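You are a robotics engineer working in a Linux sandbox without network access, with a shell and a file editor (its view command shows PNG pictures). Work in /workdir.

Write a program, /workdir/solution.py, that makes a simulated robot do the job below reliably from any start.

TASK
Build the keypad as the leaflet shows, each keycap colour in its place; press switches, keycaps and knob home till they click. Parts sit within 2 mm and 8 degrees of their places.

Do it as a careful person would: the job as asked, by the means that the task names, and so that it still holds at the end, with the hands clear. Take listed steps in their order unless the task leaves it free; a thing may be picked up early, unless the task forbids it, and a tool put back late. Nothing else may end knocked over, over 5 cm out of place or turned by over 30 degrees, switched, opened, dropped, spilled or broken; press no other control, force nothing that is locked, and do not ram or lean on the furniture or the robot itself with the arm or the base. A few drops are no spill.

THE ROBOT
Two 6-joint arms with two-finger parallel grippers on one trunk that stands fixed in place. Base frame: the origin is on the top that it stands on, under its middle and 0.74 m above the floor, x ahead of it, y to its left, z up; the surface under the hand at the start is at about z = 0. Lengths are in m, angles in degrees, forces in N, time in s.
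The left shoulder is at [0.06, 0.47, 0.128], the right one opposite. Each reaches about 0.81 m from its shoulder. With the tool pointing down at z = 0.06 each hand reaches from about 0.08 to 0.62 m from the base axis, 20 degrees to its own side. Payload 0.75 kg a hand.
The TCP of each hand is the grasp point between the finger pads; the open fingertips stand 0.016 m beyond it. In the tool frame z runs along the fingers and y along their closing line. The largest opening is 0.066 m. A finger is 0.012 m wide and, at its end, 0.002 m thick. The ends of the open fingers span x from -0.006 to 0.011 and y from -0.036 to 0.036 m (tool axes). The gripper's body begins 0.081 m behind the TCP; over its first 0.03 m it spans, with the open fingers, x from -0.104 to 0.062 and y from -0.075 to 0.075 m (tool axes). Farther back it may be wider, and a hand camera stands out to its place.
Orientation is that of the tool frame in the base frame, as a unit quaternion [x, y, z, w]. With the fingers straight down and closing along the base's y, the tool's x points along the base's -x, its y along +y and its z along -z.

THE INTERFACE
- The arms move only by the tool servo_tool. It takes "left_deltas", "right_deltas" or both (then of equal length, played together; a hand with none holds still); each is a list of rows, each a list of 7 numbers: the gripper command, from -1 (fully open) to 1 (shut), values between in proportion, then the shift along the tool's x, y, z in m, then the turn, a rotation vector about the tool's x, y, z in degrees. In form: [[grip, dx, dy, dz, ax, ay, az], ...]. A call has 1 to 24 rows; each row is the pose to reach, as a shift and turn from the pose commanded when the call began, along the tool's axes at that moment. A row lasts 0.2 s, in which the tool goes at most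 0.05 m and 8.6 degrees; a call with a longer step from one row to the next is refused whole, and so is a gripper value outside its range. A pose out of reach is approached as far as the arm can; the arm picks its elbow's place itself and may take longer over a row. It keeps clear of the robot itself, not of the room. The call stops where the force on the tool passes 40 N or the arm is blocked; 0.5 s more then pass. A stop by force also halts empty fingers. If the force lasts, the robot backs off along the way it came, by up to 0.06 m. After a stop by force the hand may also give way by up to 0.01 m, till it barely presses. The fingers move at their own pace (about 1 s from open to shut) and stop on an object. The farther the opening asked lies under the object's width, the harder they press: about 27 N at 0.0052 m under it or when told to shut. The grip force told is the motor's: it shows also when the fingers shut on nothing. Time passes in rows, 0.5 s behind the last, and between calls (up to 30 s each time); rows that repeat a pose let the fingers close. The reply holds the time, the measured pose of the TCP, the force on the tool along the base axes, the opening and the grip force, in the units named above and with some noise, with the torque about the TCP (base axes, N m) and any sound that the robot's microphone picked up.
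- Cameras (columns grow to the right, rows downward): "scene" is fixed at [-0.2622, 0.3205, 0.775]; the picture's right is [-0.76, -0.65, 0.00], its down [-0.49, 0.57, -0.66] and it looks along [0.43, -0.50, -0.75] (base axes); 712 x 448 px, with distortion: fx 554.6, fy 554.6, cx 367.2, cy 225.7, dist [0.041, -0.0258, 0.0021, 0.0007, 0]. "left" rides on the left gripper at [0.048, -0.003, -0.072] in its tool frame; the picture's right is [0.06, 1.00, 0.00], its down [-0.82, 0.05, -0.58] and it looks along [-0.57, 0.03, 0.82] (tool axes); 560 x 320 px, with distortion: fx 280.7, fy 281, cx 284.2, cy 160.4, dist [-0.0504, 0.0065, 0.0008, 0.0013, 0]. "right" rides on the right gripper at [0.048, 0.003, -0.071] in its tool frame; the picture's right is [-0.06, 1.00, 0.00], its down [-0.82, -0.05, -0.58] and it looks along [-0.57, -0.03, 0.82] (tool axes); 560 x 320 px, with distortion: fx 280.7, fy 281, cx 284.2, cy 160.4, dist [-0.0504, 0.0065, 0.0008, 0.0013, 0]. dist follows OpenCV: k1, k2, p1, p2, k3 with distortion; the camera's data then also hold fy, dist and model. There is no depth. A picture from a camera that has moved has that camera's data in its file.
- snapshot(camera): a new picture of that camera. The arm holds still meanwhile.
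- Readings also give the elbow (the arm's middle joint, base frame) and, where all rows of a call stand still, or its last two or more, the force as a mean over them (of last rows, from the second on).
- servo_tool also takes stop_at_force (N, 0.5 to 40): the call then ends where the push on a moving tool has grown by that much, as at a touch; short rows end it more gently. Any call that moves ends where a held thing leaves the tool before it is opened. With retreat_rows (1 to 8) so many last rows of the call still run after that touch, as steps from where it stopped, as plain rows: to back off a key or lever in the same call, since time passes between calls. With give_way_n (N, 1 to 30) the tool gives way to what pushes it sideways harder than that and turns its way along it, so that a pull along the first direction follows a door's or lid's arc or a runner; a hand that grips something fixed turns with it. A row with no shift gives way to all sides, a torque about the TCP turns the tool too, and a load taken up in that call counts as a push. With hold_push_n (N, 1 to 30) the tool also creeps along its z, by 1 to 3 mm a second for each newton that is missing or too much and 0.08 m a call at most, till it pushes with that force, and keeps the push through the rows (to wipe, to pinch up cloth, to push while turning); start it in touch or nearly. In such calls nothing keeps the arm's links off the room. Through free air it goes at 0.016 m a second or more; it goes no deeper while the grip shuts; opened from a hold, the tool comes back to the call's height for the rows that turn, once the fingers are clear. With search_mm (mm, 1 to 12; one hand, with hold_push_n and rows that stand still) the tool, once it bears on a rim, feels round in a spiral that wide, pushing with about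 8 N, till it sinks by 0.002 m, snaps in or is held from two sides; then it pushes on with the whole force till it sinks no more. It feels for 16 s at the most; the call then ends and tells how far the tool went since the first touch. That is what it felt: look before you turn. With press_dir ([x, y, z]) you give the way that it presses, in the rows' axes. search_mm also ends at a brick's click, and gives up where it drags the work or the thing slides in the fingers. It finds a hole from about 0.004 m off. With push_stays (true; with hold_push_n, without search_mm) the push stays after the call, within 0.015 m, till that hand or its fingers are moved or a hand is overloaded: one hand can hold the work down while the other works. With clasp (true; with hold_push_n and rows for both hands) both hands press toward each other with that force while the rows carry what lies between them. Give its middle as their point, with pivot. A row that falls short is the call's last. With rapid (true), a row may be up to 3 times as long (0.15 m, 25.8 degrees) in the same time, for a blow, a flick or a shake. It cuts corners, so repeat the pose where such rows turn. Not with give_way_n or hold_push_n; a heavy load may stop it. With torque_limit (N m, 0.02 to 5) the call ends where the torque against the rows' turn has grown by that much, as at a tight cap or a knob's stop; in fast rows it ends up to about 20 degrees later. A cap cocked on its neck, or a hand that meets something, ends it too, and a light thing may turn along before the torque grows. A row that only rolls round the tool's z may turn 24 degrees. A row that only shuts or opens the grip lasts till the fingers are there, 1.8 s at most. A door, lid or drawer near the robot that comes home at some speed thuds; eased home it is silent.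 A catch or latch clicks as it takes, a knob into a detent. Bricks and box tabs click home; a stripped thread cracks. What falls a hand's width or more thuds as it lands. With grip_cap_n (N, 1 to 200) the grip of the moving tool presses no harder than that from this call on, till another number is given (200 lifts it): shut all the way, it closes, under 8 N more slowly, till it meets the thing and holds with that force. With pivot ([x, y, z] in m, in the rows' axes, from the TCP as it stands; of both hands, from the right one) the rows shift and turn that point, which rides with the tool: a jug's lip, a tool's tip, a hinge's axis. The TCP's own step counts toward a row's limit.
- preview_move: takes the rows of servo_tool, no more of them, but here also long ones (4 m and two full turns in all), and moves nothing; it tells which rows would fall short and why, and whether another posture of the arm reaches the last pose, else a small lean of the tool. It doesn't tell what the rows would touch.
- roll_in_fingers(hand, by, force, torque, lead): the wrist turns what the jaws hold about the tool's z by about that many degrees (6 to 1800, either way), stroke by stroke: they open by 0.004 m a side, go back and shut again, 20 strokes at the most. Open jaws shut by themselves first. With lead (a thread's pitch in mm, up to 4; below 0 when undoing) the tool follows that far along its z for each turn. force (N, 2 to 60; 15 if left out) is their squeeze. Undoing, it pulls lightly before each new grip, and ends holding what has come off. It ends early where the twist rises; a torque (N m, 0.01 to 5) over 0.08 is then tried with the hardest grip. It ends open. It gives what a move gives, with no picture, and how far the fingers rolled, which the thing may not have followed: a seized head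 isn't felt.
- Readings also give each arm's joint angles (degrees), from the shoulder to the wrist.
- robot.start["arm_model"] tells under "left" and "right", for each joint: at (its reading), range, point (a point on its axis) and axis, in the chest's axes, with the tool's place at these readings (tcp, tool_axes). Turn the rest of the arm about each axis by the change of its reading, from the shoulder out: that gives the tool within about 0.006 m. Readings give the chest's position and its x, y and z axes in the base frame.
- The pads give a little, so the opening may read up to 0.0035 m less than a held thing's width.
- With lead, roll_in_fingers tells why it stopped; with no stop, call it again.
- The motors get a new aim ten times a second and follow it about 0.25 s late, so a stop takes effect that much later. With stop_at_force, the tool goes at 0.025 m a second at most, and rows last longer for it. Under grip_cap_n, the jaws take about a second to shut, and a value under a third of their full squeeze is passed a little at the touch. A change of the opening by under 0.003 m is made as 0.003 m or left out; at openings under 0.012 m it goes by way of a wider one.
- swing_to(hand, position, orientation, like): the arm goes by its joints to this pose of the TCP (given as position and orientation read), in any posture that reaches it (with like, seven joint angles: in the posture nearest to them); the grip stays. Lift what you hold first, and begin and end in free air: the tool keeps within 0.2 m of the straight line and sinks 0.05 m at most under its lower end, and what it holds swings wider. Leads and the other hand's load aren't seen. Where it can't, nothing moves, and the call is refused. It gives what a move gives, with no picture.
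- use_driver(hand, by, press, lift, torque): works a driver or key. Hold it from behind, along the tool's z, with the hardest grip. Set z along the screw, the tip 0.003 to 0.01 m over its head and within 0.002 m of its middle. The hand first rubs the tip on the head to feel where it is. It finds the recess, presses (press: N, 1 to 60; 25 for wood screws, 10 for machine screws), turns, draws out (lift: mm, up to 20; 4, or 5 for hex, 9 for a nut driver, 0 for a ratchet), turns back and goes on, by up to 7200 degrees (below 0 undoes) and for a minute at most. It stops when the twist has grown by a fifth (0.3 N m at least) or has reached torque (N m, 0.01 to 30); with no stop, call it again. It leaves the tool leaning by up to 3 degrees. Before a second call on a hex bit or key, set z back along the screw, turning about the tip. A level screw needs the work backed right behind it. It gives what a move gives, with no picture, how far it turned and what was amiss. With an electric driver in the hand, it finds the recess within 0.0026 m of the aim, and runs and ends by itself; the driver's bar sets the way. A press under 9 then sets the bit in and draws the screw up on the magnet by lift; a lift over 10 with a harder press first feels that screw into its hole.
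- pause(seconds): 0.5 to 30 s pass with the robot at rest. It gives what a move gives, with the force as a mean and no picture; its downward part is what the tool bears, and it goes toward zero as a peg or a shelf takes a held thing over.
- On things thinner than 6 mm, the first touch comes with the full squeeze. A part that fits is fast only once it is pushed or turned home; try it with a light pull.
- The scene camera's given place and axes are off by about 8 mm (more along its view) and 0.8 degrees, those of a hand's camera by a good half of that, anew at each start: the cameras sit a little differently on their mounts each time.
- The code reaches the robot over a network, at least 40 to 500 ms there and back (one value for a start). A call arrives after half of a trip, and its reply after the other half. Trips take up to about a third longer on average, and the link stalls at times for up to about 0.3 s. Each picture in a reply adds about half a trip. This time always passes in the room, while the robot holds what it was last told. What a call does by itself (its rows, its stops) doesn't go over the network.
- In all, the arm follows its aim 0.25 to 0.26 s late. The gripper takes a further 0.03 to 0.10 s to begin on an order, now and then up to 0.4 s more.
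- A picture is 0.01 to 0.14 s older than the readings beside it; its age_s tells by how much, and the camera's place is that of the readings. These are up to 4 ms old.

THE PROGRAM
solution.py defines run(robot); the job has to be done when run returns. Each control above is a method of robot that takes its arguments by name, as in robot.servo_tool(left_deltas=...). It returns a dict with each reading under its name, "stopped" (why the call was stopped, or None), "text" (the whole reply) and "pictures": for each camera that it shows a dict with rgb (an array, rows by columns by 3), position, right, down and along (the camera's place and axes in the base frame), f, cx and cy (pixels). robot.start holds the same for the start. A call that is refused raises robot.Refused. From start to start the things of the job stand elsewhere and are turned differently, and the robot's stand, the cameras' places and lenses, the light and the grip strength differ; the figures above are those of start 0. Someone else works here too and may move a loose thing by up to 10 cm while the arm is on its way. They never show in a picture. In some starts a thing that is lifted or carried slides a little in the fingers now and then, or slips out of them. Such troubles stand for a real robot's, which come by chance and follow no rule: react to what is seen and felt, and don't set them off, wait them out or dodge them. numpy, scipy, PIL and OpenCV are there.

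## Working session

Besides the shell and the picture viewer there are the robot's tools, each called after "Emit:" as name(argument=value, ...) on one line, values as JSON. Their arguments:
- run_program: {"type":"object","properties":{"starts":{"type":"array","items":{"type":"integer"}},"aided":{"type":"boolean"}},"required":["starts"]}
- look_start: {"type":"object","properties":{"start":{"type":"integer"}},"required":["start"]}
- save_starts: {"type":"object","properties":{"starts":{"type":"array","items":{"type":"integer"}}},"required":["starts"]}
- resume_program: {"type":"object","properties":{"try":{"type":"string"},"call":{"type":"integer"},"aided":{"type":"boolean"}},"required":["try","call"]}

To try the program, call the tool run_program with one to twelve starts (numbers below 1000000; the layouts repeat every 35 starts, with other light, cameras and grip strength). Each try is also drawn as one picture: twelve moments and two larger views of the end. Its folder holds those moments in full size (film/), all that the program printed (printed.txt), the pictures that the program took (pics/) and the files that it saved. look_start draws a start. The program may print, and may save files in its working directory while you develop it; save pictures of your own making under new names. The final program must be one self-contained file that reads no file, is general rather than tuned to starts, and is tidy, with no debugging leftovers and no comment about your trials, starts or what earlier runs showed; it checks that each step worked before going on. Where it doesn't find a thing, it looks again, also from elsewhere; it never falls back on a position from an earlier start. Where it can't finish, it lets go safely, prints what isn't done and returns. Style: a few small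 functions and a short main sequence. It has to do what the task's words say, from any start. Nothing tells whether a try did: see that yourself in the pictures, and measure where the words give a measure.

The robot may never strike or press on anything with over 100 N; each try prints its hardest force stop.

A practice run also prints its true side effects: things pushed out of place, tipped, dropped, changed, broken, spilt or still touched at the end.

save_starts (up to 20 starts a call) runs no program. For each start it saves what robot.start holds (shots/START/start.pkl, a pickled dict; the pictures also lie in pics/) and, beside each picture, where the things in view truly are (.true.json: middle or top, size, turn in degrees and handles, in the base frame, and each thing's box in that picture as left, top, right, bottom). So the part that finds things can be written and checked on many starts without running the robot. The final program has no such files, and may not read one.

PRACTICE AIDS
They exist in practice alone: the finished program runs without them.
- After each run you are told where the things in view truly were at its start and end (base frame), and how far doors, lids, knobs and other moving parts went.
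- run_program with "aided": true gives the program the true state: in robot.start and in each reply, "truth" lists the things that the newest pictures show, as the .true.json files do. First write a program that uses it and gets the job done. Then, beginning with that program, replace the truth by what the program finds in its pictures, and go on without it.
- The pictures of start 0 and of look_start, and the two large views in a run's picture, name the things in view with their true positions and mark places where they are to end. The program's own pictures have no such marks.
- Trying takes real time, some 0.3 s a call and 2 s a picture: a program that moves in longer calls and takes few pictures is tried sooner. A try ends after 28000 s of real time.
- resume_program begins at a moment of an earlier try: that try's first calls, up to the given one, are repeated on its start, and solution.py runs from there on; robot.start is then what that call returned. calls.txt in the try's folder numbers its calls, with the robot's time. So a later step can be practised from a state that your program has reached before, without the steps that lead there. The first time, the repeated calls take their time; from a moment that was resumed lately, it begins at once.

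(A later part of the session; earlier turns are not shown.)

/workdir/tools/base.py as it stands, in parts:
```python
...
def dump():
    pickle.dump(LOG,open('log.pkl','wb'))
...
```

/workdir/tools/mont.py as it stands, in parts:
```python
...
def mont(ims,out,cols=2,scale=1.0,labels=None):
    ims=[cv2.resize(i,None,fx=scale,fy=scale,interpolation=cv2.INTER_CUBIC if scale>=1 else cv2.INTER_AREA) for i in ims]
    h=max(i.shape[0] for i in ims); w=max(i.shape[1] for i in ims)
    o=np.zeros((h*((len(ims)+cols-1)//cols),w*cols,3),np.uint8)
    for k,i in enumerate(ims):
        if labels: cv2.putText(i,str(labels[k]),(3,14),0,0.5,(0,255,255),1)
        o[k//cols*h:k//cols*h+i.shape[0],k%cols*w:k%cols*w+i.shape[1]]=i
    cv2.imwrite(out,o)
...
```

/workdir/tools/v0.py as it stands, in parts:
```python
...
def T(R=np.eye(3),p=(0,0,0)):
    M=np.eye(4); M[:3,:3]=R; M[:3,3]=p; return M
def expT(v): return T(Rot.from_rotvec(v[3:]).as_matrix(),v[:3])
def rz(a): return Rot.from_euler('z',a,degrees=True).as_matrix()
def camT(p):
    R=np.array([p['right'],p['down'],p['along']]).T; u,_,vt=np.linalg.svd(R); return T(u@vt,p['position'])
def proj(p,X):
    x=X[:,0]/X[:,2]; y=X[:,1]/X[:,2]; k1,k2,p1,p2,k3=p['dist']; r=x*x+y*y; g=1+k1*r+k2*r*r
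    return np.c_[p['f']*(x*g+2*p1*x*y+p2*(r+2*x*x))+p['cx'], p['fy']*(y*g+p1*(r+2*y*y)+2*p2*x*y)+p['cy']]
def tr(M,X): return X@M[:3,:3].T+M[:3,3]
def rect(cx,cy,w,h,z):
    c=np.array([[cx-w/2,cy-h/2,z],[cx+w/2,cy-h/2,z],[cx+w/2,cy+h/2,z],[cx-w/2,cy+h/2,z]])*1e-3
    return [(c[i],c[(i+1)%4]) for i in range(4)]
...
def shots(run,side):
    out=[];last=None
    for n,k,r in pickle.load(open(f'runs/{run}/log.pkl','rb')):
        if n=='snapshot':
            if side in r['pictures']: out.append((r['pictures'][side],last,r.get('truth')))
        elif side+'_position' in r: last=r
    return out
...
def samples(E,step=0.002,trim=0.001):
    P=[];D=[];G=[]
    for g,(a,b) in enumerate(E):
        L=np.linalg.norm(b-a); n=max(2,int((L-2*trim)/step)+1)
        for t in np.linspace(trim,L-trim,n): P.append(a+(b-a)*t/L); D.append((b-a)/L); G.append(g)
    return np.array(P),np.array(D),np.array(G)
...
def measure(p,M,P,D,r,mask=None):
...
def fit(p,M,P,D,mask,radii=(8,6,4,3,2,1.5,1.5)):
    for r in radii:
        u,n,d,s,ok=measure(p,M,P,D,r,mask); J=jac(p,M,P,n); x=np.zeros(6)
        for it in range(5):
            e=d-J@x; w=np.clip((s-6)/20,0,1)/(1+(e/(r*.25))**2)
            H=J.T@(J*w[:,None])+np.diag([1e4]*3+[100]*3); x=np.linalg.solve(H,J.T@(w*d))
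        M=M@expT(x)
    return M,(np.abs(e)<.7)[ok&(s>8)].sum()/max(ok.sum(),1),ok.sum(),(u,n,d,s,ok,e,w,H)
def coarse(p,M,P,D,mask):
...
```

View /workdir/out/m.png

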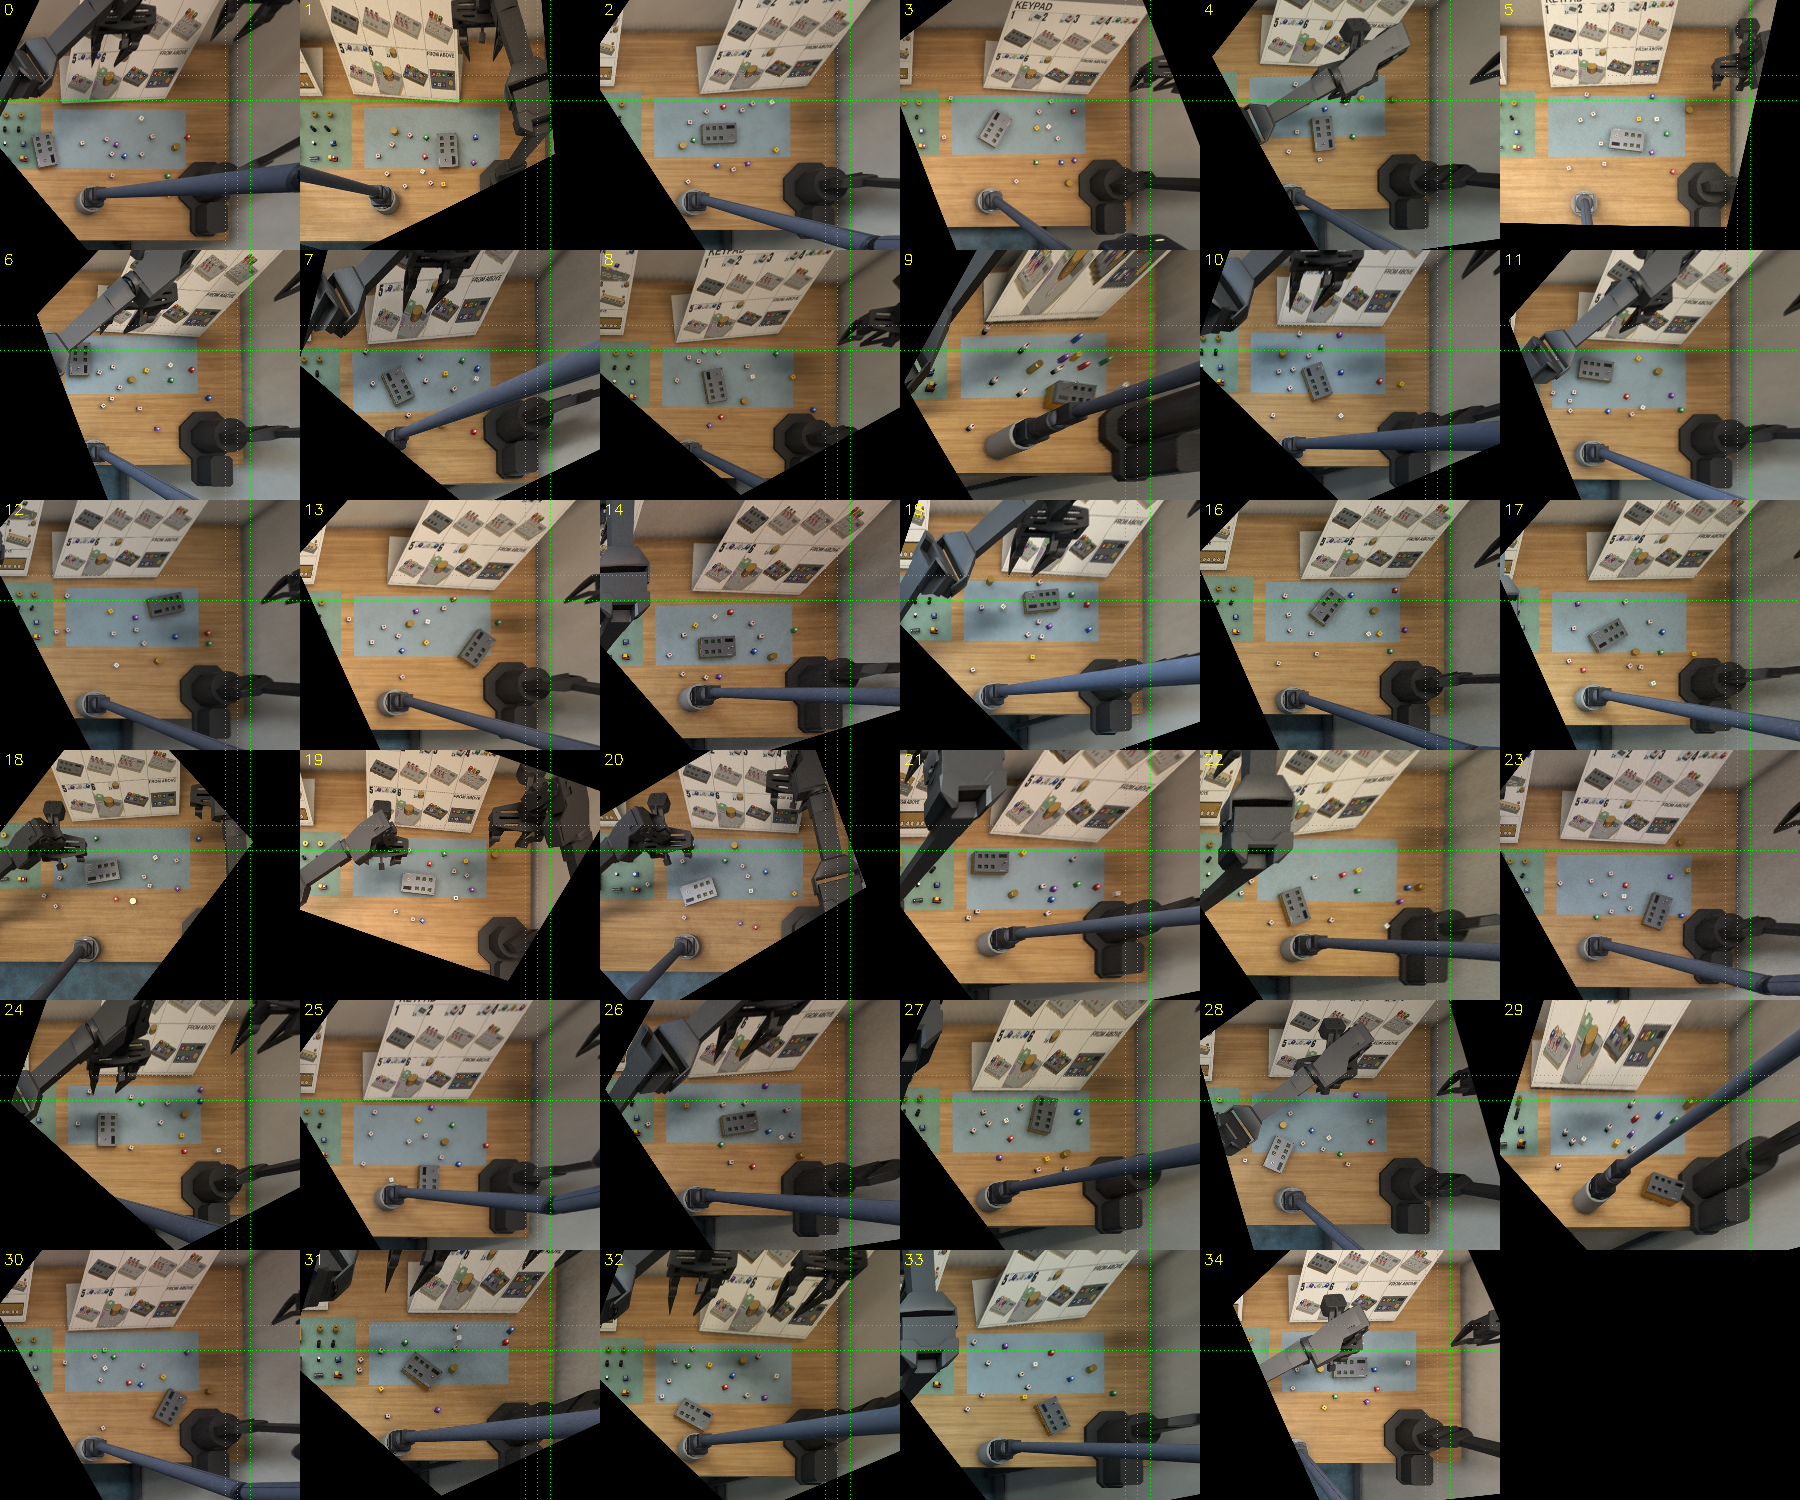

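```bash
cd /workdir; cat > tools/cal4.py <<'E'
import sys; sys.path.insert(0,'tools')
from v0 import *; from kin import *; from mont import mont
from scipy.optimize import least_squares
np.set_printoptions(suppress=True,linewidth=200,precision=3)
S=shots('006_start2','right'); st=pickle.load(open('shots/2/start.pkl','rb')); K=Kin(st,'right')
MO=np.linalg.inv(T(K.R0,K.tcp))@camT(st['pictures']['right'])
mx=np.percentile([p['rgb'].max(2) for p,_,_ in S[13:]],85,axis=0); mask=cv2.dilate((mx<85).astype(np.float32),np.ones((7,7)))
case=rect(0,0,132,78,20)+sum([rect(x,y,14.2,14.2,20) for x in(-46,-21,4) for y in (-20,20)],[])
P,D,G=samples(case,.003)
obs=[];Wc=T(rz(-88),[.276,-.111,0])
for p,r,tt in S[:3]+S[13:25]:
    M=np.linalg.inv(camT(p))@Wc
    F=max([fit(p,m,P,D,mask) for m in coarse(p,M,P,D,mask)],key=lambda f:f[1]*f[2])
    t=camT(p)@np.linalg.inv(MO); q=K.ik(t[:3,3],t[:3,:3],qof(r,'right'))
    print(round(F[1],2),F[2],end='; ')
    if F[1]>.75 and F[2]>100: obs.append((p,q,F[0]))
def grav(q):
    p,R,J,A,P=K.fk(q); pts=[(P[1]+P[2])/2,(P[2]+P[4])/2,P[4]+R[:,2]*.08]; m=[.8,.7,.8]; first=[1,3,5]
    return np.array([sum(m[k]*np.cross(pts[k]-P[i],[0,0,-9.8])@A[i] for k in range(3) if i<=first[k]) for i in range(6)])
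Gv=[grav(o[1]) for o in obs]
def cam(x,q,g):
    f=K.fk(q+np.radians(x[:6]+x[12:18]*g)); return T(f[1],f[0])@MO@expT(np.r_[x[6:9]*1e-3,np.radians(x[9:12])])
def res(x,use):
    Wc=T(rz(-88+x[20]),[.276+x[18]*1e-3,-.111+x[19]*1e-3,x[21]*1e-3]); o=[]
    for ob,g in zip(obs,Gv):
        e=np.linalg.inv(Wc)@cam(x,ob[1],g*use)@ob[2]; o.append(np.r_[e[:3,3]*1e3,Rot.from_matrix(e[:3,:3]).as_rotvec(degrees=True)*2])
    return np.r_[np.ravel(o),x[:6]*.1,x[6:9]*.05,x[9:12]*.4,x[12:18]*.1,x[18:22]*[.7,.7,.7,.1]]
for use in(0,1):
    s=least_squares(res,np.zeros(22),args=(use,),loss='soft_l1',f_scale=.3); x=s.x
    print('\noff',x[:6],'\nmount',x[6:12],'\ncomp',x[12:18],'\ncase',x[18:]); e=res(x,use)[:len(obs)*6].reshape(-1,6); print(e.std(0))
print(e)
CW=[]
for p,r,tt in S:
    t=camT(p)@np.linalg.inv(MO); q=K.ik(t[:3,3],t[:3,:3],qof(r,'right')); CW.append(cam(x,q,grav(q)))
pickle.dump((CW,MO@expT(np.r_[x[6:9]*1e-3,np.radians(x[9:12])]),mask,obs,x),open('out/cal4.pkl','wb'))
# rectified plate
ims=[]
for p,q,M in [obs[i] for i in(1,2,5,7,9,len(obs)-1)]:
    g=np.stack([*np.meshgrid(np.arange(-72,72,.2),np.arange(48,-48,-.2)),np.full((480,720),20)],-1).reshape(-1,3)*1e-3
    u=proj(p,tr(M,g)).reshape(480,720,2).astype(np.float32); ims.append(cv2.remap(p['rgb'][:,:,::-1].copy(),u[...,0],u[...,1],cv2.INTER_CUBIC))
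mont(ims,'out/m.png',2,1)
E
python3 tools/cal4.py
```

```text
0.43 88; 0.41 75; 0.96 260; 0.88 217; 0.77 223; 0.87 246; 0.85 197; 0.85 214; 0.76 244; 0.91 226; 0.91 229; 0.76 191; 0.76 200; 0.83 228; 1.0 223; 
off [ 0.93  -0.013 -0.04  -1.967 -0.368 -0.126] 
mount [ 3.572  6.363 -5.658 -0.234 -0.184 -0.189] 
comp [-0. -0.  0.  0.  0.  0.] 
case [-0.195 -0.817  0.421 -1.111]
[0.241 0.225 0.558 0.952 0.459 0.248]

off [ 0.992  0.376  0.868 -2.046 -0.173  0.061] 
mount [ 3.683  6.045 -4.847 -0.149 -0.163 -0.16 ] 
comp [-0.    -0.043 -0.388 -0.045  0.691 -0.002] 
case [ 0.04  -0.006  0.316 -1.644]
[0.184 0.225 0.548 0.983 0.399 0.262]
[[ 0.176  0.07  -0.487 -0.776 -0.311  0.146]
 [-0.08   0.092  0.382 -0.242  0.2   -0.104]
 [ 0.013 -0.156 -0.117 -1.041  0.047  0.139]
 [-0.047  0.046  0.097  1.662  0.34  -0.04 ]
 [ 0.196 -0.04   0.37  -1.598  0.323  0.637]
 [-0.174 -0.212 -0.773 -0.208  0.277 -0.047]
 [ 0.138  0.509 -0.532  2.002 -0.062 -0.087]
 [-0.098  0.093 -0.816  0.312  0.301 -0.225]
 [-0.284 -0.073  0.367  0.322  0.167 -0.05 ]
 [-0.357 -0.06   0.273 -0.531 -0.529  0.388]
 [ 0.048  0.426  0.554  0.14  -0.227 -0.363]
 [ 0.103 -0.069 -1.192  0.879 -1.098  0.249]
 [ 0.288 -0.34   0.28  -0.426  0.025 -0.201]]
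```

View /workdir/out/m.png

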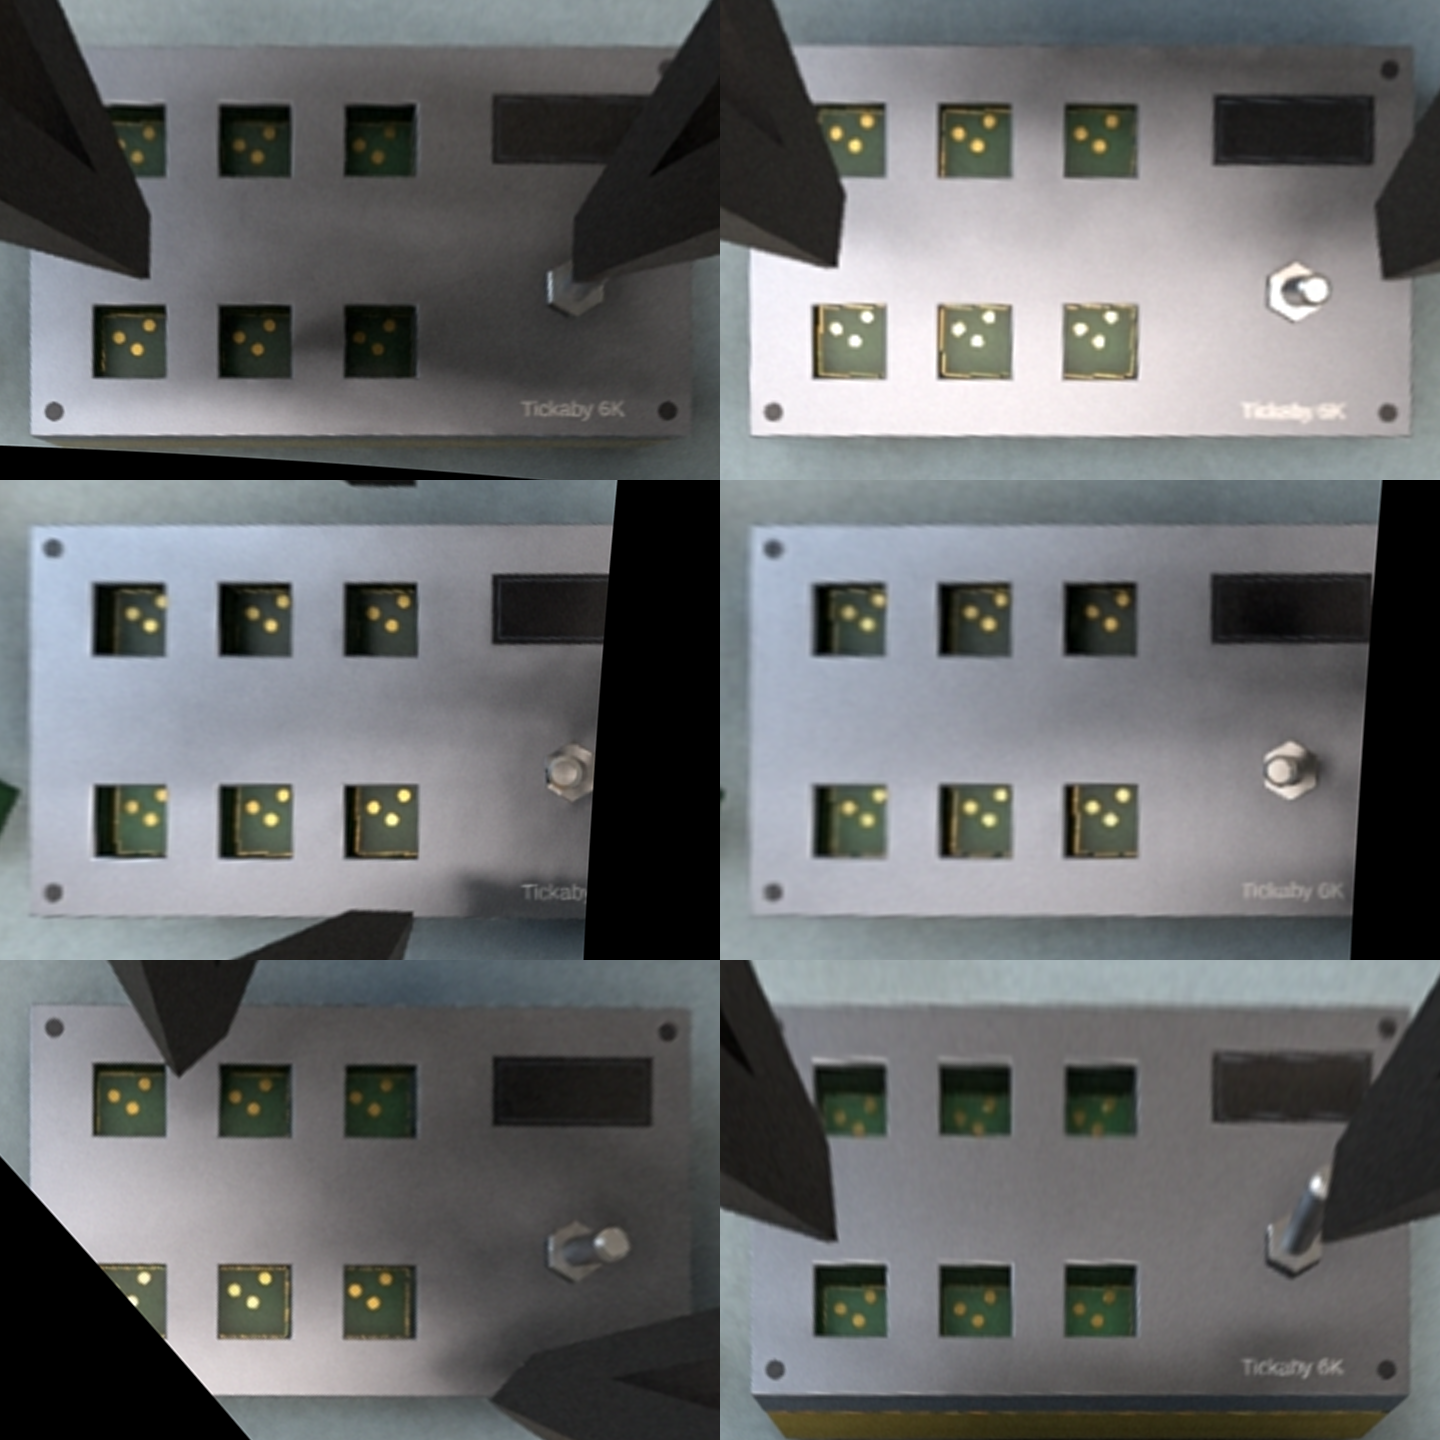

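```bash
cd /workdir; cat > tools/shape.py <<'E'
import sys; sys.path.insert(0,'tools')
from v0 import *; from mont import mont
from scipy.optimize import least_squares
np.set_printoptions(suppress=True,linewidth=200,precision=2)
S=shots('006_start2','right'); CW,MT,mask,obs,xx=pickle.load(open('out/cal4.pkl','rb'))
def ring(w,z,n=4):
    if n==4: return rect(0,0,w,w,z)
    a=np.arange(n+1)*2*np.pi/n; c=np.c_[np.cos(a)*w/2,np.sin(a)*w/2,np.full(n+1,z)]*1e-3/[np.cos(np.pi/n)**.67,np.cos(np.pi/n)**.67,1]
    return [(c[i],c[i+1]) for i in range(n)]
def hull(w0,z0,w1,z1,n=4):
    from scipy.spatial import ConvexHull
    return ConvexHull([e[0] for e in ring(w0,z0,n)+ring(w1,z1,n)]).equations
def vis(P,eye,H):
    ok=np.ones(len(P),bool)
    for h in H:
        a=P@h[:,:3].T+h[:,3]+1e-4; b=(eye@h[:,:3].T+h[:,3])[None]; t=a/(a-b+1e-12)
        lo=np.where(a>0,np.where(b>0,9,t),0).max(1); hi=np.where((a<=0)&(b>0),t,1).min(1); ok&=lo>=hi
    return ok
def pts(E,n): 
    t=np.linspace(.15,.85,n)[:,None]; return np.vstack([a+(b-a)*t for a,b in E]),np.vstack([np.tile((b-a)/np.linalg.norm(b-a),(n,1)) for a,b in E])
def sw(v):
    f,zf,w,zw,t,zt,r=v
    return ring(f,0)+ring(w,zf)+ring(w,zw)+ring(t,zt)+ring(r,zt)+[(a[0],b[0]) for a,b in zip(ring(f,0)+ring(w,zf)+ring(w,zw),ring(f,zf)+ring(w,zw)+ring(t,zt))],[hull(f,0,f,zf),hull(w,zf,w,zw),hull(w,zw,t,zt)]
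def cap(v):
    w,t,h=v; return ring(w,0)+ring(t,h)+[(a[0],b[0]) for a,b in zip(ring(w,0),ring(t,h))],[hull(w,0,t,h)]
def knob(v):
    w,t,h=v; return ring(w,0,24)+ring(t,h,24),[hull(w,0,t,h,24)]
ims=[]
for name,mod,v0,idx,pos,n in[('sw',sw,[14,5,15.6,8,13.5,11,6.6],range(25,31),(.396,-.246,32),7),('cap',cap,[18,15.5,10],range(31,37),(.213,-.337,-46),8),('knob',knob,[26,25.5,16],[37,38,42],(.23,.031,0),2),('cap',cap,[18,15.5,10],[43,44,47,48],(.16,-.228,-74),8)]:
    v=np.array(v0,float); idx=list(idx); Ms=[]
    for i in idx:
        p=S[i][0]; M=np.linalg.inv(CW[i])@T(rz(pos[2]),[*pos[:2],0]); E,H=mod(v); P,D=pts(E,n); k=vis(P,np.linalg.inv(M)[:3,3],H); P=P[k];D=D[k]
        best=[]
        for dx in np.arange(-4,4.1,.4):
            for dy in np.arange(-4,4.1,.4):
                m=M@T(p=[dx*1e-3,dy*1e-3,0]); u,nn,d,s,ok=measure(p,m,P,D,1); best.append((np.minimum(s,50).sum(),m))
        Ms.append(max(best,key=lambda b:b[0])[1])
    x=np.r_[v,np.zeros(6*len(idx))]
    for r in(2.5,2,1.5,1.5,1.2,1.2):
        me=[]
        for j,i in enumerate(idx):
            p=S[i][0]; M=Ms[j]@expT(x[len(v)+6*j:][:6]*[1e-3,1e-3,1e-3,.01745,.01745,.01745]); E,H=mod(x[:len(v)]); P,D=pts(E,n); k=vis(P,np.linalg.inv(M)[:3,3],H)
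            u,nn,d,s,ok=measure(p,M,P,D,r); k&=s>12; me.append((k,(u+nn*d[:,None])[k],nn[k],np.clip(s[k]/40,0,1)))
        def res(x):
            P,D=pts(mod(x[:len(v)])[0],n); o=[]
            for j,i in enumerate(idx):
                y=x[len(v)+6*j:][:6]; M=Ms[j]@expT(y*[1e-3,1e-3,1e-3,.01745,.01745,.01745]); k,u,nn,w=me[j]
                o+=[((proj(S[i][0],tr(M,P[k]))-u)*nn).sum(1)*w,y*[.02,.02,.3,1.5,1.5,.05]]
            return np.concatenate(o+[(x[:len(v)]-v)*.1])
        s=least_squares(res,x,loss='cauchy',f_scale=.4); x=s.x
    print(name,x[:len(v)],np.std(s.fun))
    for j,i in enumerate(idx):
        p=S[i][0]; M=Ms[j]@expT(x[len(v)+6*j:][:6]*[1e-3,1e-3,1e-3,.01745,.01745,.01745]); W=CW[i]@M; print('  ',(W[:3,3]-[*pos[:2],0])*1e3,Rot.from_matrix(W[:3,:3]@rz(-pos[2])).as_rotvec(degrees=True))
        if len(ims)<16 and j in(0,2,3,4,5):
            im=cv2.resize(p['rgb'][:,:,::-1],None,fx=5,fy=5,interpolation=cv2.INTER_CUBIC); E,H=mod(x[:len(v)]); P,D=pts(E,n); k=vis(P,np.linalg.inv(M)[:3,3],H)
            for u in proj(p,tr(M,P[k])): cv2.circle(im,tuple(np.round((u+.5)*5-.5).astype(int).tolist()),1,(0,255,0),-1)
            c=(proj(p,tr(M,np.array([[0,0,.007]])))[0]*5).astype(int); ims.append(im[max(c[1]-190,0):c[1]+190,c[0]-190:c[0]+190].copy())
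mont(ims[:12],'out/m.png',4,1)
E
python3 tools/shape.py
```

```text
sw [14.3   4.59 14.87  8.74 12.45 10.47  6.98] 0.38515023718224456
   [1.71 0.33 0.86] [ 0.12 -0.01 -0.18]
   [1.76 0.42 0.19] [-0.08  0.08 -0.02]
   [ 1.98  0.49 -0.68] [-0.16  1.    0.26]
   [ 1.82  0.41 -1.49] [-0.15  1.59  0.65]
   [1.   1.29 0.26] [-0.51  0.59 -0.27]
   [ 2.18  0.57 -0.16] [-0.33 -2.17  0.37]
cap [17.13 15.52 10.46] 0.4126426681979633
   [ 0.36 -2.42  0.58] [-2.09 -0.23 -0.41]
   [ 0.71 -1.43 -0.95] [ 2.67 -0.08  0.66]
   [ 0.92 -2.06  0.01] [-1.45 -1.31 -0.11]
   [ 0.98 -1.44 -0.18] [-0.69 -0.68  0.04]
   [ 0.47 -1.34 -0.38] [-0.23  0.12 -0.22]
   [ 0.67 -2.59  0.85] [-1.1   0.95  0.56]
knob [25.55 25.54 17.45] 0.4404869678786534
   [-0.4  -0.74 -1.82] [0.1  2.16 1.17]
   [-1.13  0.52  1.03] [-0.05  0.02  3.75]
   [-1.55 -0.42 -0.03] [ 0.12 -0.02 -1.5 ]
cap [17.62 15.39 10.11] 0.2531183431065803
   [-0.25 -1.71  1.22] [-0.13  0.02 -0.78]
   [ 0.14 -1.93  0.08] [-0.1   0.23 -0.56]
   [ 0.47 -2.2  -1.04] [ 0.01 -0.27 -0.1 ]
   [ 0.18 -1.93 -0.22] [-0.14 -0.06  0.03]
```

View /workdir/out/m.png

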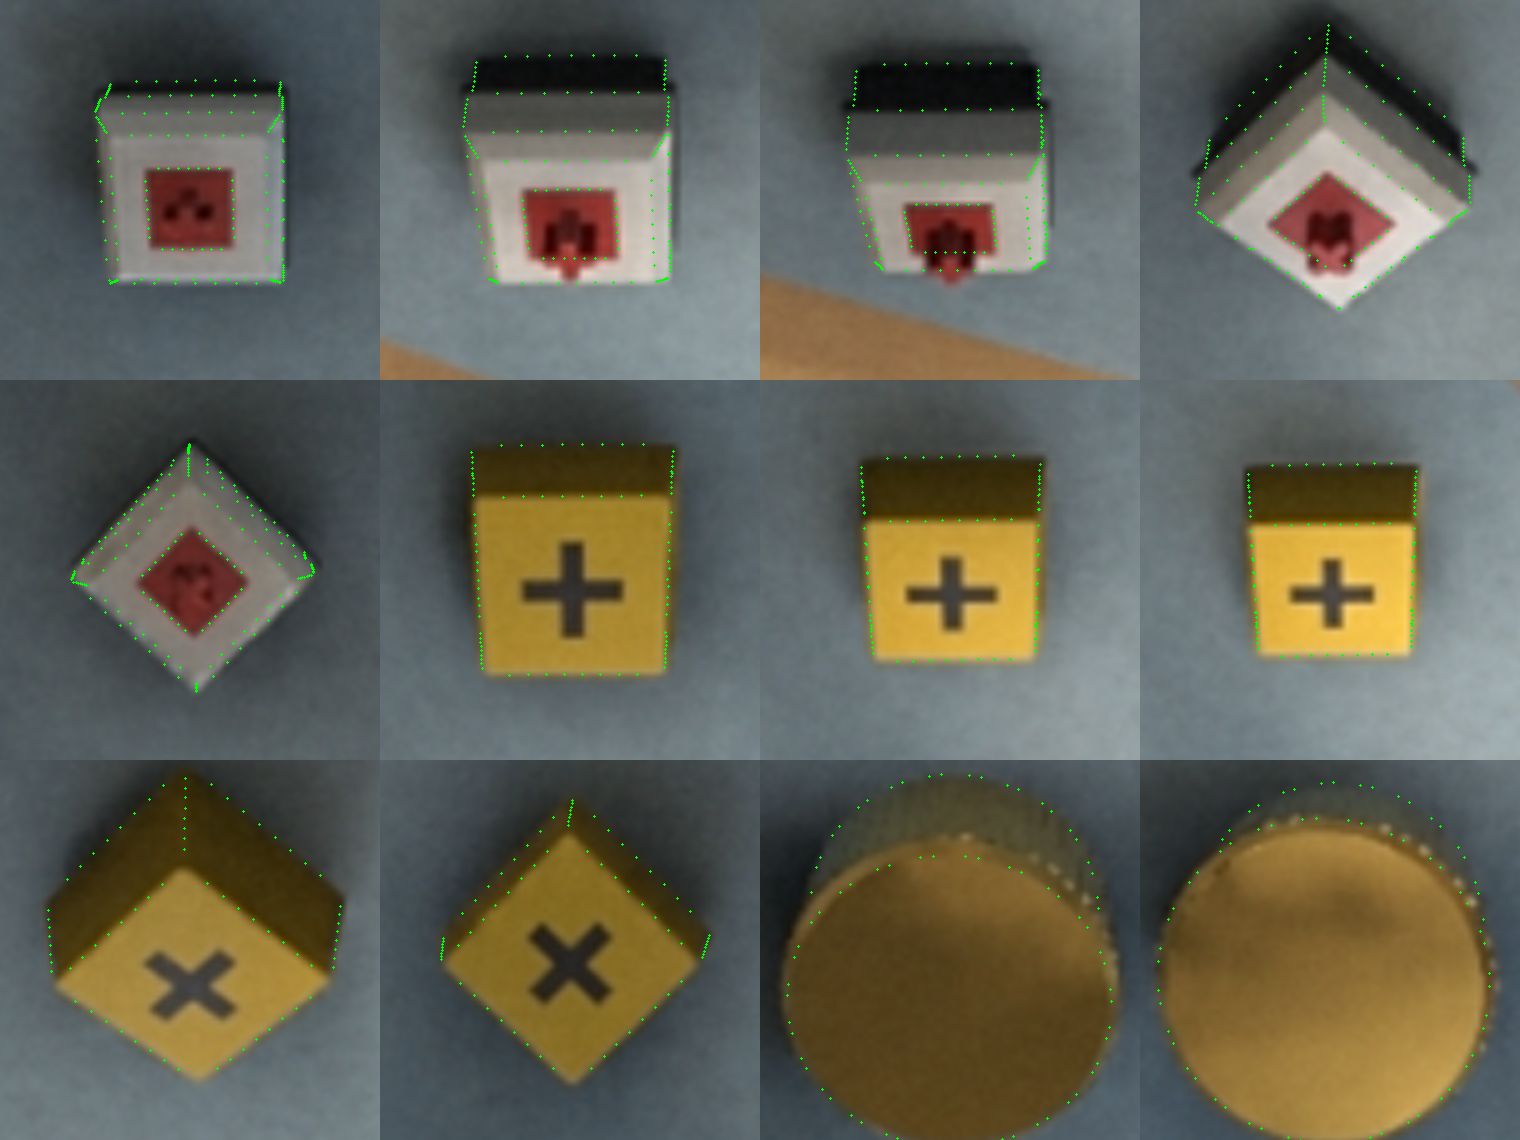

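```bash
cd /workdir; cat > tools/fing.py <<'E'
import sys; sys.path.insert(0,'tools')
from v0 import *; from mont import mont; from kin import *
from scipy.optimize import least_squares
np.set_printoptions(suppress=True,linewidth=200,precision=2)
S=shots('006_start2','right'); CW,MT,mask,obs,xx=pickle.load(open('out/cal4.pkl','rb'))
C=np.linalg.inv(MT)
# rough image points: left finger A,B,O,I ; right finger A,B,O,I at widest and at 0.0197
pick={3:([(183,97),(189,120),(20,146),(112,319)],[(370,87),(366,112),(545,127),(445,319)]),8:([(248,93),(251,116),(100,141),(212,319)],[(301,90),(300,112),(455,126),(341,319)])}
def verts(v,w,sg):
    V=v.reshape(-1,3).copy(); V[:,1]=sg*(V[:,1]+w*500); return V*1e-3
v=np.array([[6,0,16],[-5,0,16],[14,30,-20],[-12,0,-35.]]).ravel()
def lres(v):
    o=[]
    for i,(l,r) in pick.items():
        for sg,q in((-1,l),(1,r)):
            u=proj(S[i][0],tr(C,verts(v,S[i][1]['right_gripper_width'],sg))); o+=list((u[:3]-q[:3]).ravel()); d=u[3]-u[1]; o.append(np.cross(d/np.linalg.norm(d),np.array(q[3])-u[1]))
    return np.r_[o,(v[11]+35)]
s=least_squares(lres,v); v=s.x; print(v.reshape(-1,3),np.std(s.fun))
def pts(V):
    P=[];D=[]
    for a,b,t in((0,2,np.linspace(.04,.8,20)),(0,1,np.linspace(.2,.8,5)),(1,3,np.linspace(.04,.95,25))):
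        P.append(V[a]+(V[b]-V[a])*t[:,None]); D.append(np.tile((V[b]-V[a])/np.linalg.norm(V[b]-V[a]),(len(t),1)))
    return np.vstack(P),np.vstack(D)
idx=range(3,11); x=np.r_[v,np.zeros(6)]
sc=np.array([1e-3]*3+[.01745]*3)
for r in(4,3,2,1.5,1.5):
    me=[]
    for i in idx:
        for sg in(-1,1):
            P,D=pts(verts(x[:12],S[i][1]['right_gripper_width'],sg)); u,n,d,s,ok=measure(S[i][0],C@expT(x[12:]*sc),P,D,r); k=s>25; me.append((i,sg,k,(u+n*d[:,None])[k],n[k]))
    def res(x):
        o=[((proj(S[i][0],tr(C@expT(x[12:]*sc),pts(verts(x[:12],S[i][1]['right_gripper_width'],sg))[0][k]))-u)*n).sum(1) for i,sg,k,u,n in me]
        return np.concatenate(o+[[x[11]+35,(x[8]-v[8])],x[12:]*[9,1,9,1,9,1]])
    s=least_squares(res,x,loss='cauchy',f_scale=.3); x=s.x
print(x[:12].reshape(-1,3),x[12:],np.median(np.abs(s.fun)))
ims=[]
for i in (3,6,9,10):
    p=S[i][0]; im=cv2.resize(p['rgb'][:,:,::-1],None,fx=1.5,fy=1.5)
    for sg in(-1,1):
        for u in proj(p,tr(C@expT(x[12:]*sc),pts(verts(x[:12],S[i][1]['right_gripper_width'],sg))[0])): cv2.circle(im,tuple(np.round((u+.5)*1.5-.5).astype(int).tolist()),1,(0,255,0),-1)
    ims.append(im)
mont(ims,'out/m.png',2,1)
E
python3 tools/fing.py 2>&1 | grep -v -i -e deprec -e cross
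```

```text
[[  8.07   0.29  15.1 ]
 [ -0.48  -0.16  14.06]
 [  8.54  38.34 -15.87]
 [-16.4    4.27 -35.01]] 1.4547360900558985
[[  8.41   0.09  16.32]
 [ -1.59  -0.15  15.13]
 [ 14.03  16.63 -15.87]
 [-20.18   5.06 -35.  ]] [ 0.   -0.39  0.   -0.23  0.    0.19] 0.08550980491871016
```

View /workdir/out/m.png

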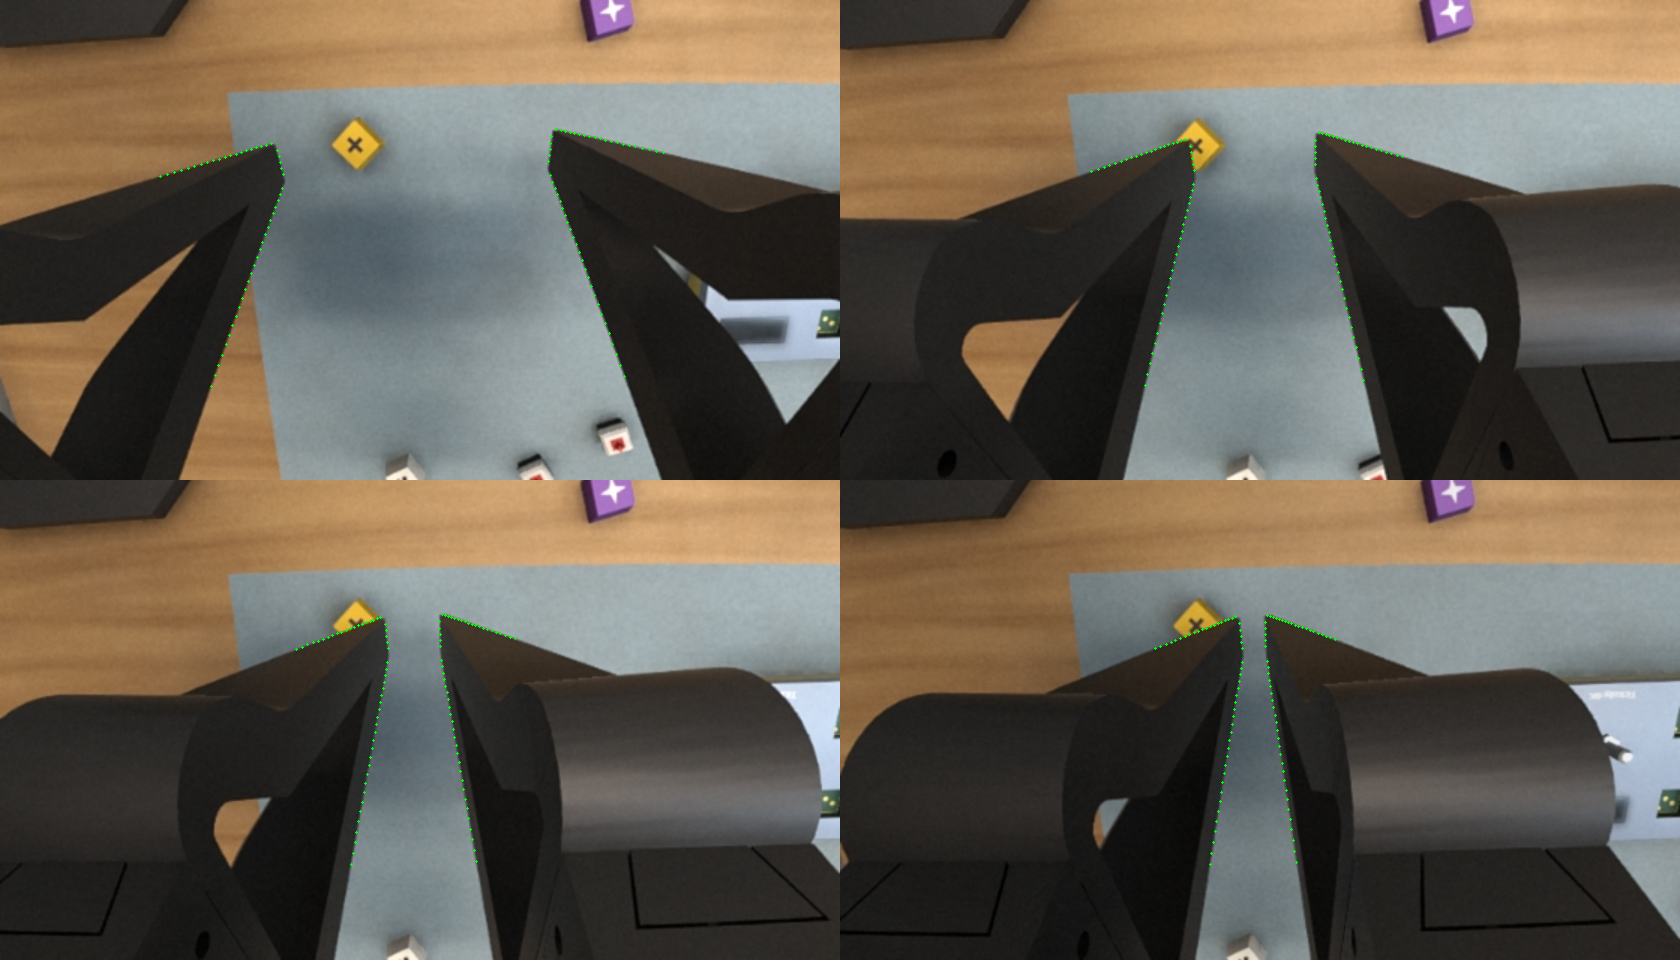

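```bash
cd /workdir; mkdir -p src; cat > src/10_kin.py <<'E'
import itertools

import cv2
import numpy as np
from scipy.spatial import ConvexHull
from scipy.spatial.transform import Rotation

MM = 0.001
DEG = np.pi / 180


# ---------------------------------------------------------------- poses

def pose(position=(0, 0, 0), rotation=None):
    matrix = np.eye(4)
    matrix[:3, 3] = position
    if rotation is not None:
        matrix[:3, :3] = rotation
    return matrix


def about_y(angle):
    c, s = np.cos(angle), np.sin(angle)
    return np.array([[c, 0, s], [0, 1, 0], [-s, 0, c]])


def about_z(angle):
    c, s = np.cos(angle), np.sin(angle)
    return np.array([[c, -s, 0], [s, c, 0], [0, 0, 1]])


def flat(x, y, yaw, z=0.0):
    """The pose of something that stands level."""
    return pose((x, y, z), about_z(yaw))


def from_twist(twist):
    return pose(twist[:3], Rotation.from_rotvec(twist[3:]).as_matrix())


def to_twist(matrix):
    return np.r_[matrix[:3, 3], Rotation.from_matrix(matrix[:3, :3]).as_rotvec()]


def inverse(matrix):
    rotation = matrix[:3, :3].T
    return pose(-rotation @ matrix[:3, 3], rotation)


def apply(matrix, points):
    return np.asarray(points) @ matrix[:3, :3].T + matrix[:3, 3]


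def raised(matrix, height):
    return pose((0, 0, height)) @ matrix


def heading(matrix):
    return np.arctan2(matrix[1, 0], matrix[0, 0])


def pointing_down(position, yaw, tilt=0.0):
    """A tool pose whose camera faces along yaw; tilt swings the fingers that way too."""
    return pose(position, about_z(yaw) @ about_y(np.pi - tilt))


# ---------------------------------------------------------------- kinematics

UPPER_ARM = np.array([0.05955, 0.0, 0.3])
FOREARM = 0.3
WRIST_TO_TCP = 0.1998


def forward(shoulder, q):
    """The tool's pose at the joint angles q; all roll joints count anticlockwise."""
    upper = about_z(q[0]) @ about_y(q[1])
    fore = upper @ about_y(q[2])
    tool = fore @ about_z(q[3]) @ about_y(q[4]) @ about_z(q[5])
    return pose(shoulder + upper @ UPPER_ARM + fore[:, 2] * FOREARM + tool[:, 2] * WRIST_TO_TCP, tool)


def backward(shoulder, tool):
    """The elbow-up joint angles for a tool pose, or None beyond reach."""
    wrist = tool[:3, 3] - tool[:3, 2] * WRIST_TO_TCP - shoulder
    upper, span = np.linalg.norm(UPPER_ARM), np.linalg.norm(wrist)
    if not 0.03 < span < upper + FOREARM:
        return None
    lean = np.arccos(wrist[2] / span)
    first = lean - np.arccos((upper ** 2 + span ** 2 - FOREARM ** 2) / (2 * upper * span))
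    second = lean + np.arccos((FOREARM ** 2 + span ** 2 - upper ** 2) / (2 * FOREARM * span))
    swing, lift = np.arctan2(wrist[1], wrist[0]), first - np.arctan2(UPPER_ARM[0], UPPER_ARM[2])
    rest = (about_z(swing) @ about_y(second)).T @ tool[:3, :3]
    return np.array([swing, lift, second - lift, np.arctan2(rest[1, 2], rest[0, 2]),
                     np.arccos(np.clip(rest[2, 2], -1, 1)), np.arctan2(rest[2, 1], -rest[2, 0])])
E
cat src/10_kin.py > solution.py; cat >> solution.py <<'E'
import pickle,re
def run(robot):
    S=np.array([.06,-.47,.128]); hub=pointing_down((.3,-.22,.1),.8)
    robot.swing_to(hand='left',position=[.36,.47,.25],orientation=[0,1,0,0])
    r=robot.swing_to(hand='right',position=hub[:3,3].tolist(),orientation=Rotation.from_matrix(hub[:3,:3]).as_quat().tolist())
    q0=backward(S,hub); print(np.degrees(q0),r['right_joint angles'])
    rng=np.random.default_rng(0); out=[]
    while len(out)<900:
        k=len(out)%3
        if k==0: a=rng.uniform(-110,10)*DEG; d=rng.uniform(.05,.22); xy=d*np.cos(a),d*np.sin(a)
        elif k==1: a=rng.uniform(-20,110)*DEG; d=rng.uniform(.11,.28); xy=S[0]+d*np.cos(a),S[1]+d*np.sin(a)
        else: xy=rng.uniform(.02,.47),rng.uniform(-.53,.1)
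        t=pointing_down((*xy,rng.uniform(.018,.12)),rng.uniform(-np.pi,np.pi),rng.uniform(-30,30)*DEG)
        q=backward(S,t)
        if q is None or abs(q[5])>170*DEG or abs(q[3])>80*DEG or q[2]>176*DEG or q[2]<25*DEG: continue
        Q=np.linspace(q0,q,21)[1:]
        rows=[]
        for qq in Q:
            w=to_twist(inverse(hub)@forward(S,qq)); rows.append([-1.,*w[:3].tolist(),*np.degrees(w[3:]).tolist()])
        try: txt=robot.preview_move(right_deltas=rows)['text']
        except robot.Refused as e: txt='refused '+str(e)
        out.append((Q,txt))
    pickle.dump(out,open('prev.pkl','wb'))
E
```

```text
(no output)
```

Emit:
run_program(starts=[2], aided=true)

```text
start 2: the program ran to its end; ended at 86 s after 902 calls; force stops 0; side effects: none; picture: runs/007_start2/film.png
truly, at the start (base frame, m): keypad case middle [0.276, -0.111, 0.016], turned -88.0 degrees; key switch middle [0.323, 0.001, 0.008], turned -95.0 degrees; red keycap middle [0.387, -0.133, 0.005], turned 122.0 degrees; key switch middle [0.37, -0.205, 0.008], turned 22.0 degrees; yellow keycap middle [0.213, -0.337, 0.005], turned -46.0 degrees; key switch middle [0.087, 0.009, 0.008], turned -48.0 degrees; green keycap middle [0.253, -0.015, 0.005], turned -22.0 degrees; key switch middle [0.135, -0.169, 0.008], turned 110.0 degrees; blue keycap middle [0.153, -0.107, 0.005], turned 126.0 degrees; key switch middle [0.396, -0.246, 0.008], turned 32.0 degrees; white keycap middle [0.402, -0.321, 0.005], turned 32.0 degrees; key switch middle [0.365, -0.065, 0.008], turned -38.0 degrees; purple keycap middle [0.16, -0.228, 0.005], turned -74.0 degrees; volume knob middle [0.23, 0.031, 0.008], turned 162.0 degrees; gold cover plate middle [0.373, 0.51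, 0.014], turned -88.0 degrees; cover rest middle [0.373, 0.51, 0.006], turned -90.0 degrees
truly, at the end (base frame, m): keypad case middle [0.276, -0.111, 0.016], turned -88.0 degrees; key switch middle [0.323, 0.001, 0.008], turned -95.0 degrees; red keycap middle [0.387, -0.133, 0.005], turned 122.0 degrees; key switch middle [0.37, -0.205, 0.008], turned 22.0 degrees; yellow keycap middle [0.213, -0.337, 0.005], turned -46.0 degrees; key switch middle [0.087, 0.009, 0.008], turned -48.0 degrees; green keycap middle [0.253, -0.015, 0.005], turned -22.0 degrees; key switch middle [0.135, -0.169, 0.008], turned 110.0 degrees; blue keycap middle [0.153, -0.107, 0.005], turned 126.0 degrees; key switch middle [0.396, -0.246, 0.008], turned 32.0 degrees; white keycap middle [0.402, -0.321, 0.005], turned 32.0 degrees; key switch middle [0.365, -0.065, 0.008], turned -38.0 degrees; purple keycap middle [0.16, -0.228, 0.005], turned -74.0 degrees; volume knob middle [0.23, 0.031, 0.008], turned 162.0 degrees; gold cover plate middle [0.373, 0.51, 0.014], turned -88.0 degrees; keypad leaflet middle [0.549, -0.243, 0.133], turned -86.0 degrees
[ 4.61691393e+01  2.74317675e+00  1.11882447e+02 -4.47953458e-17
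  6.53743761e+01  3.32515717e-01] [46.0, 2.8, 0.0, 111.7, -0.2, 65.8, 0.6]
```

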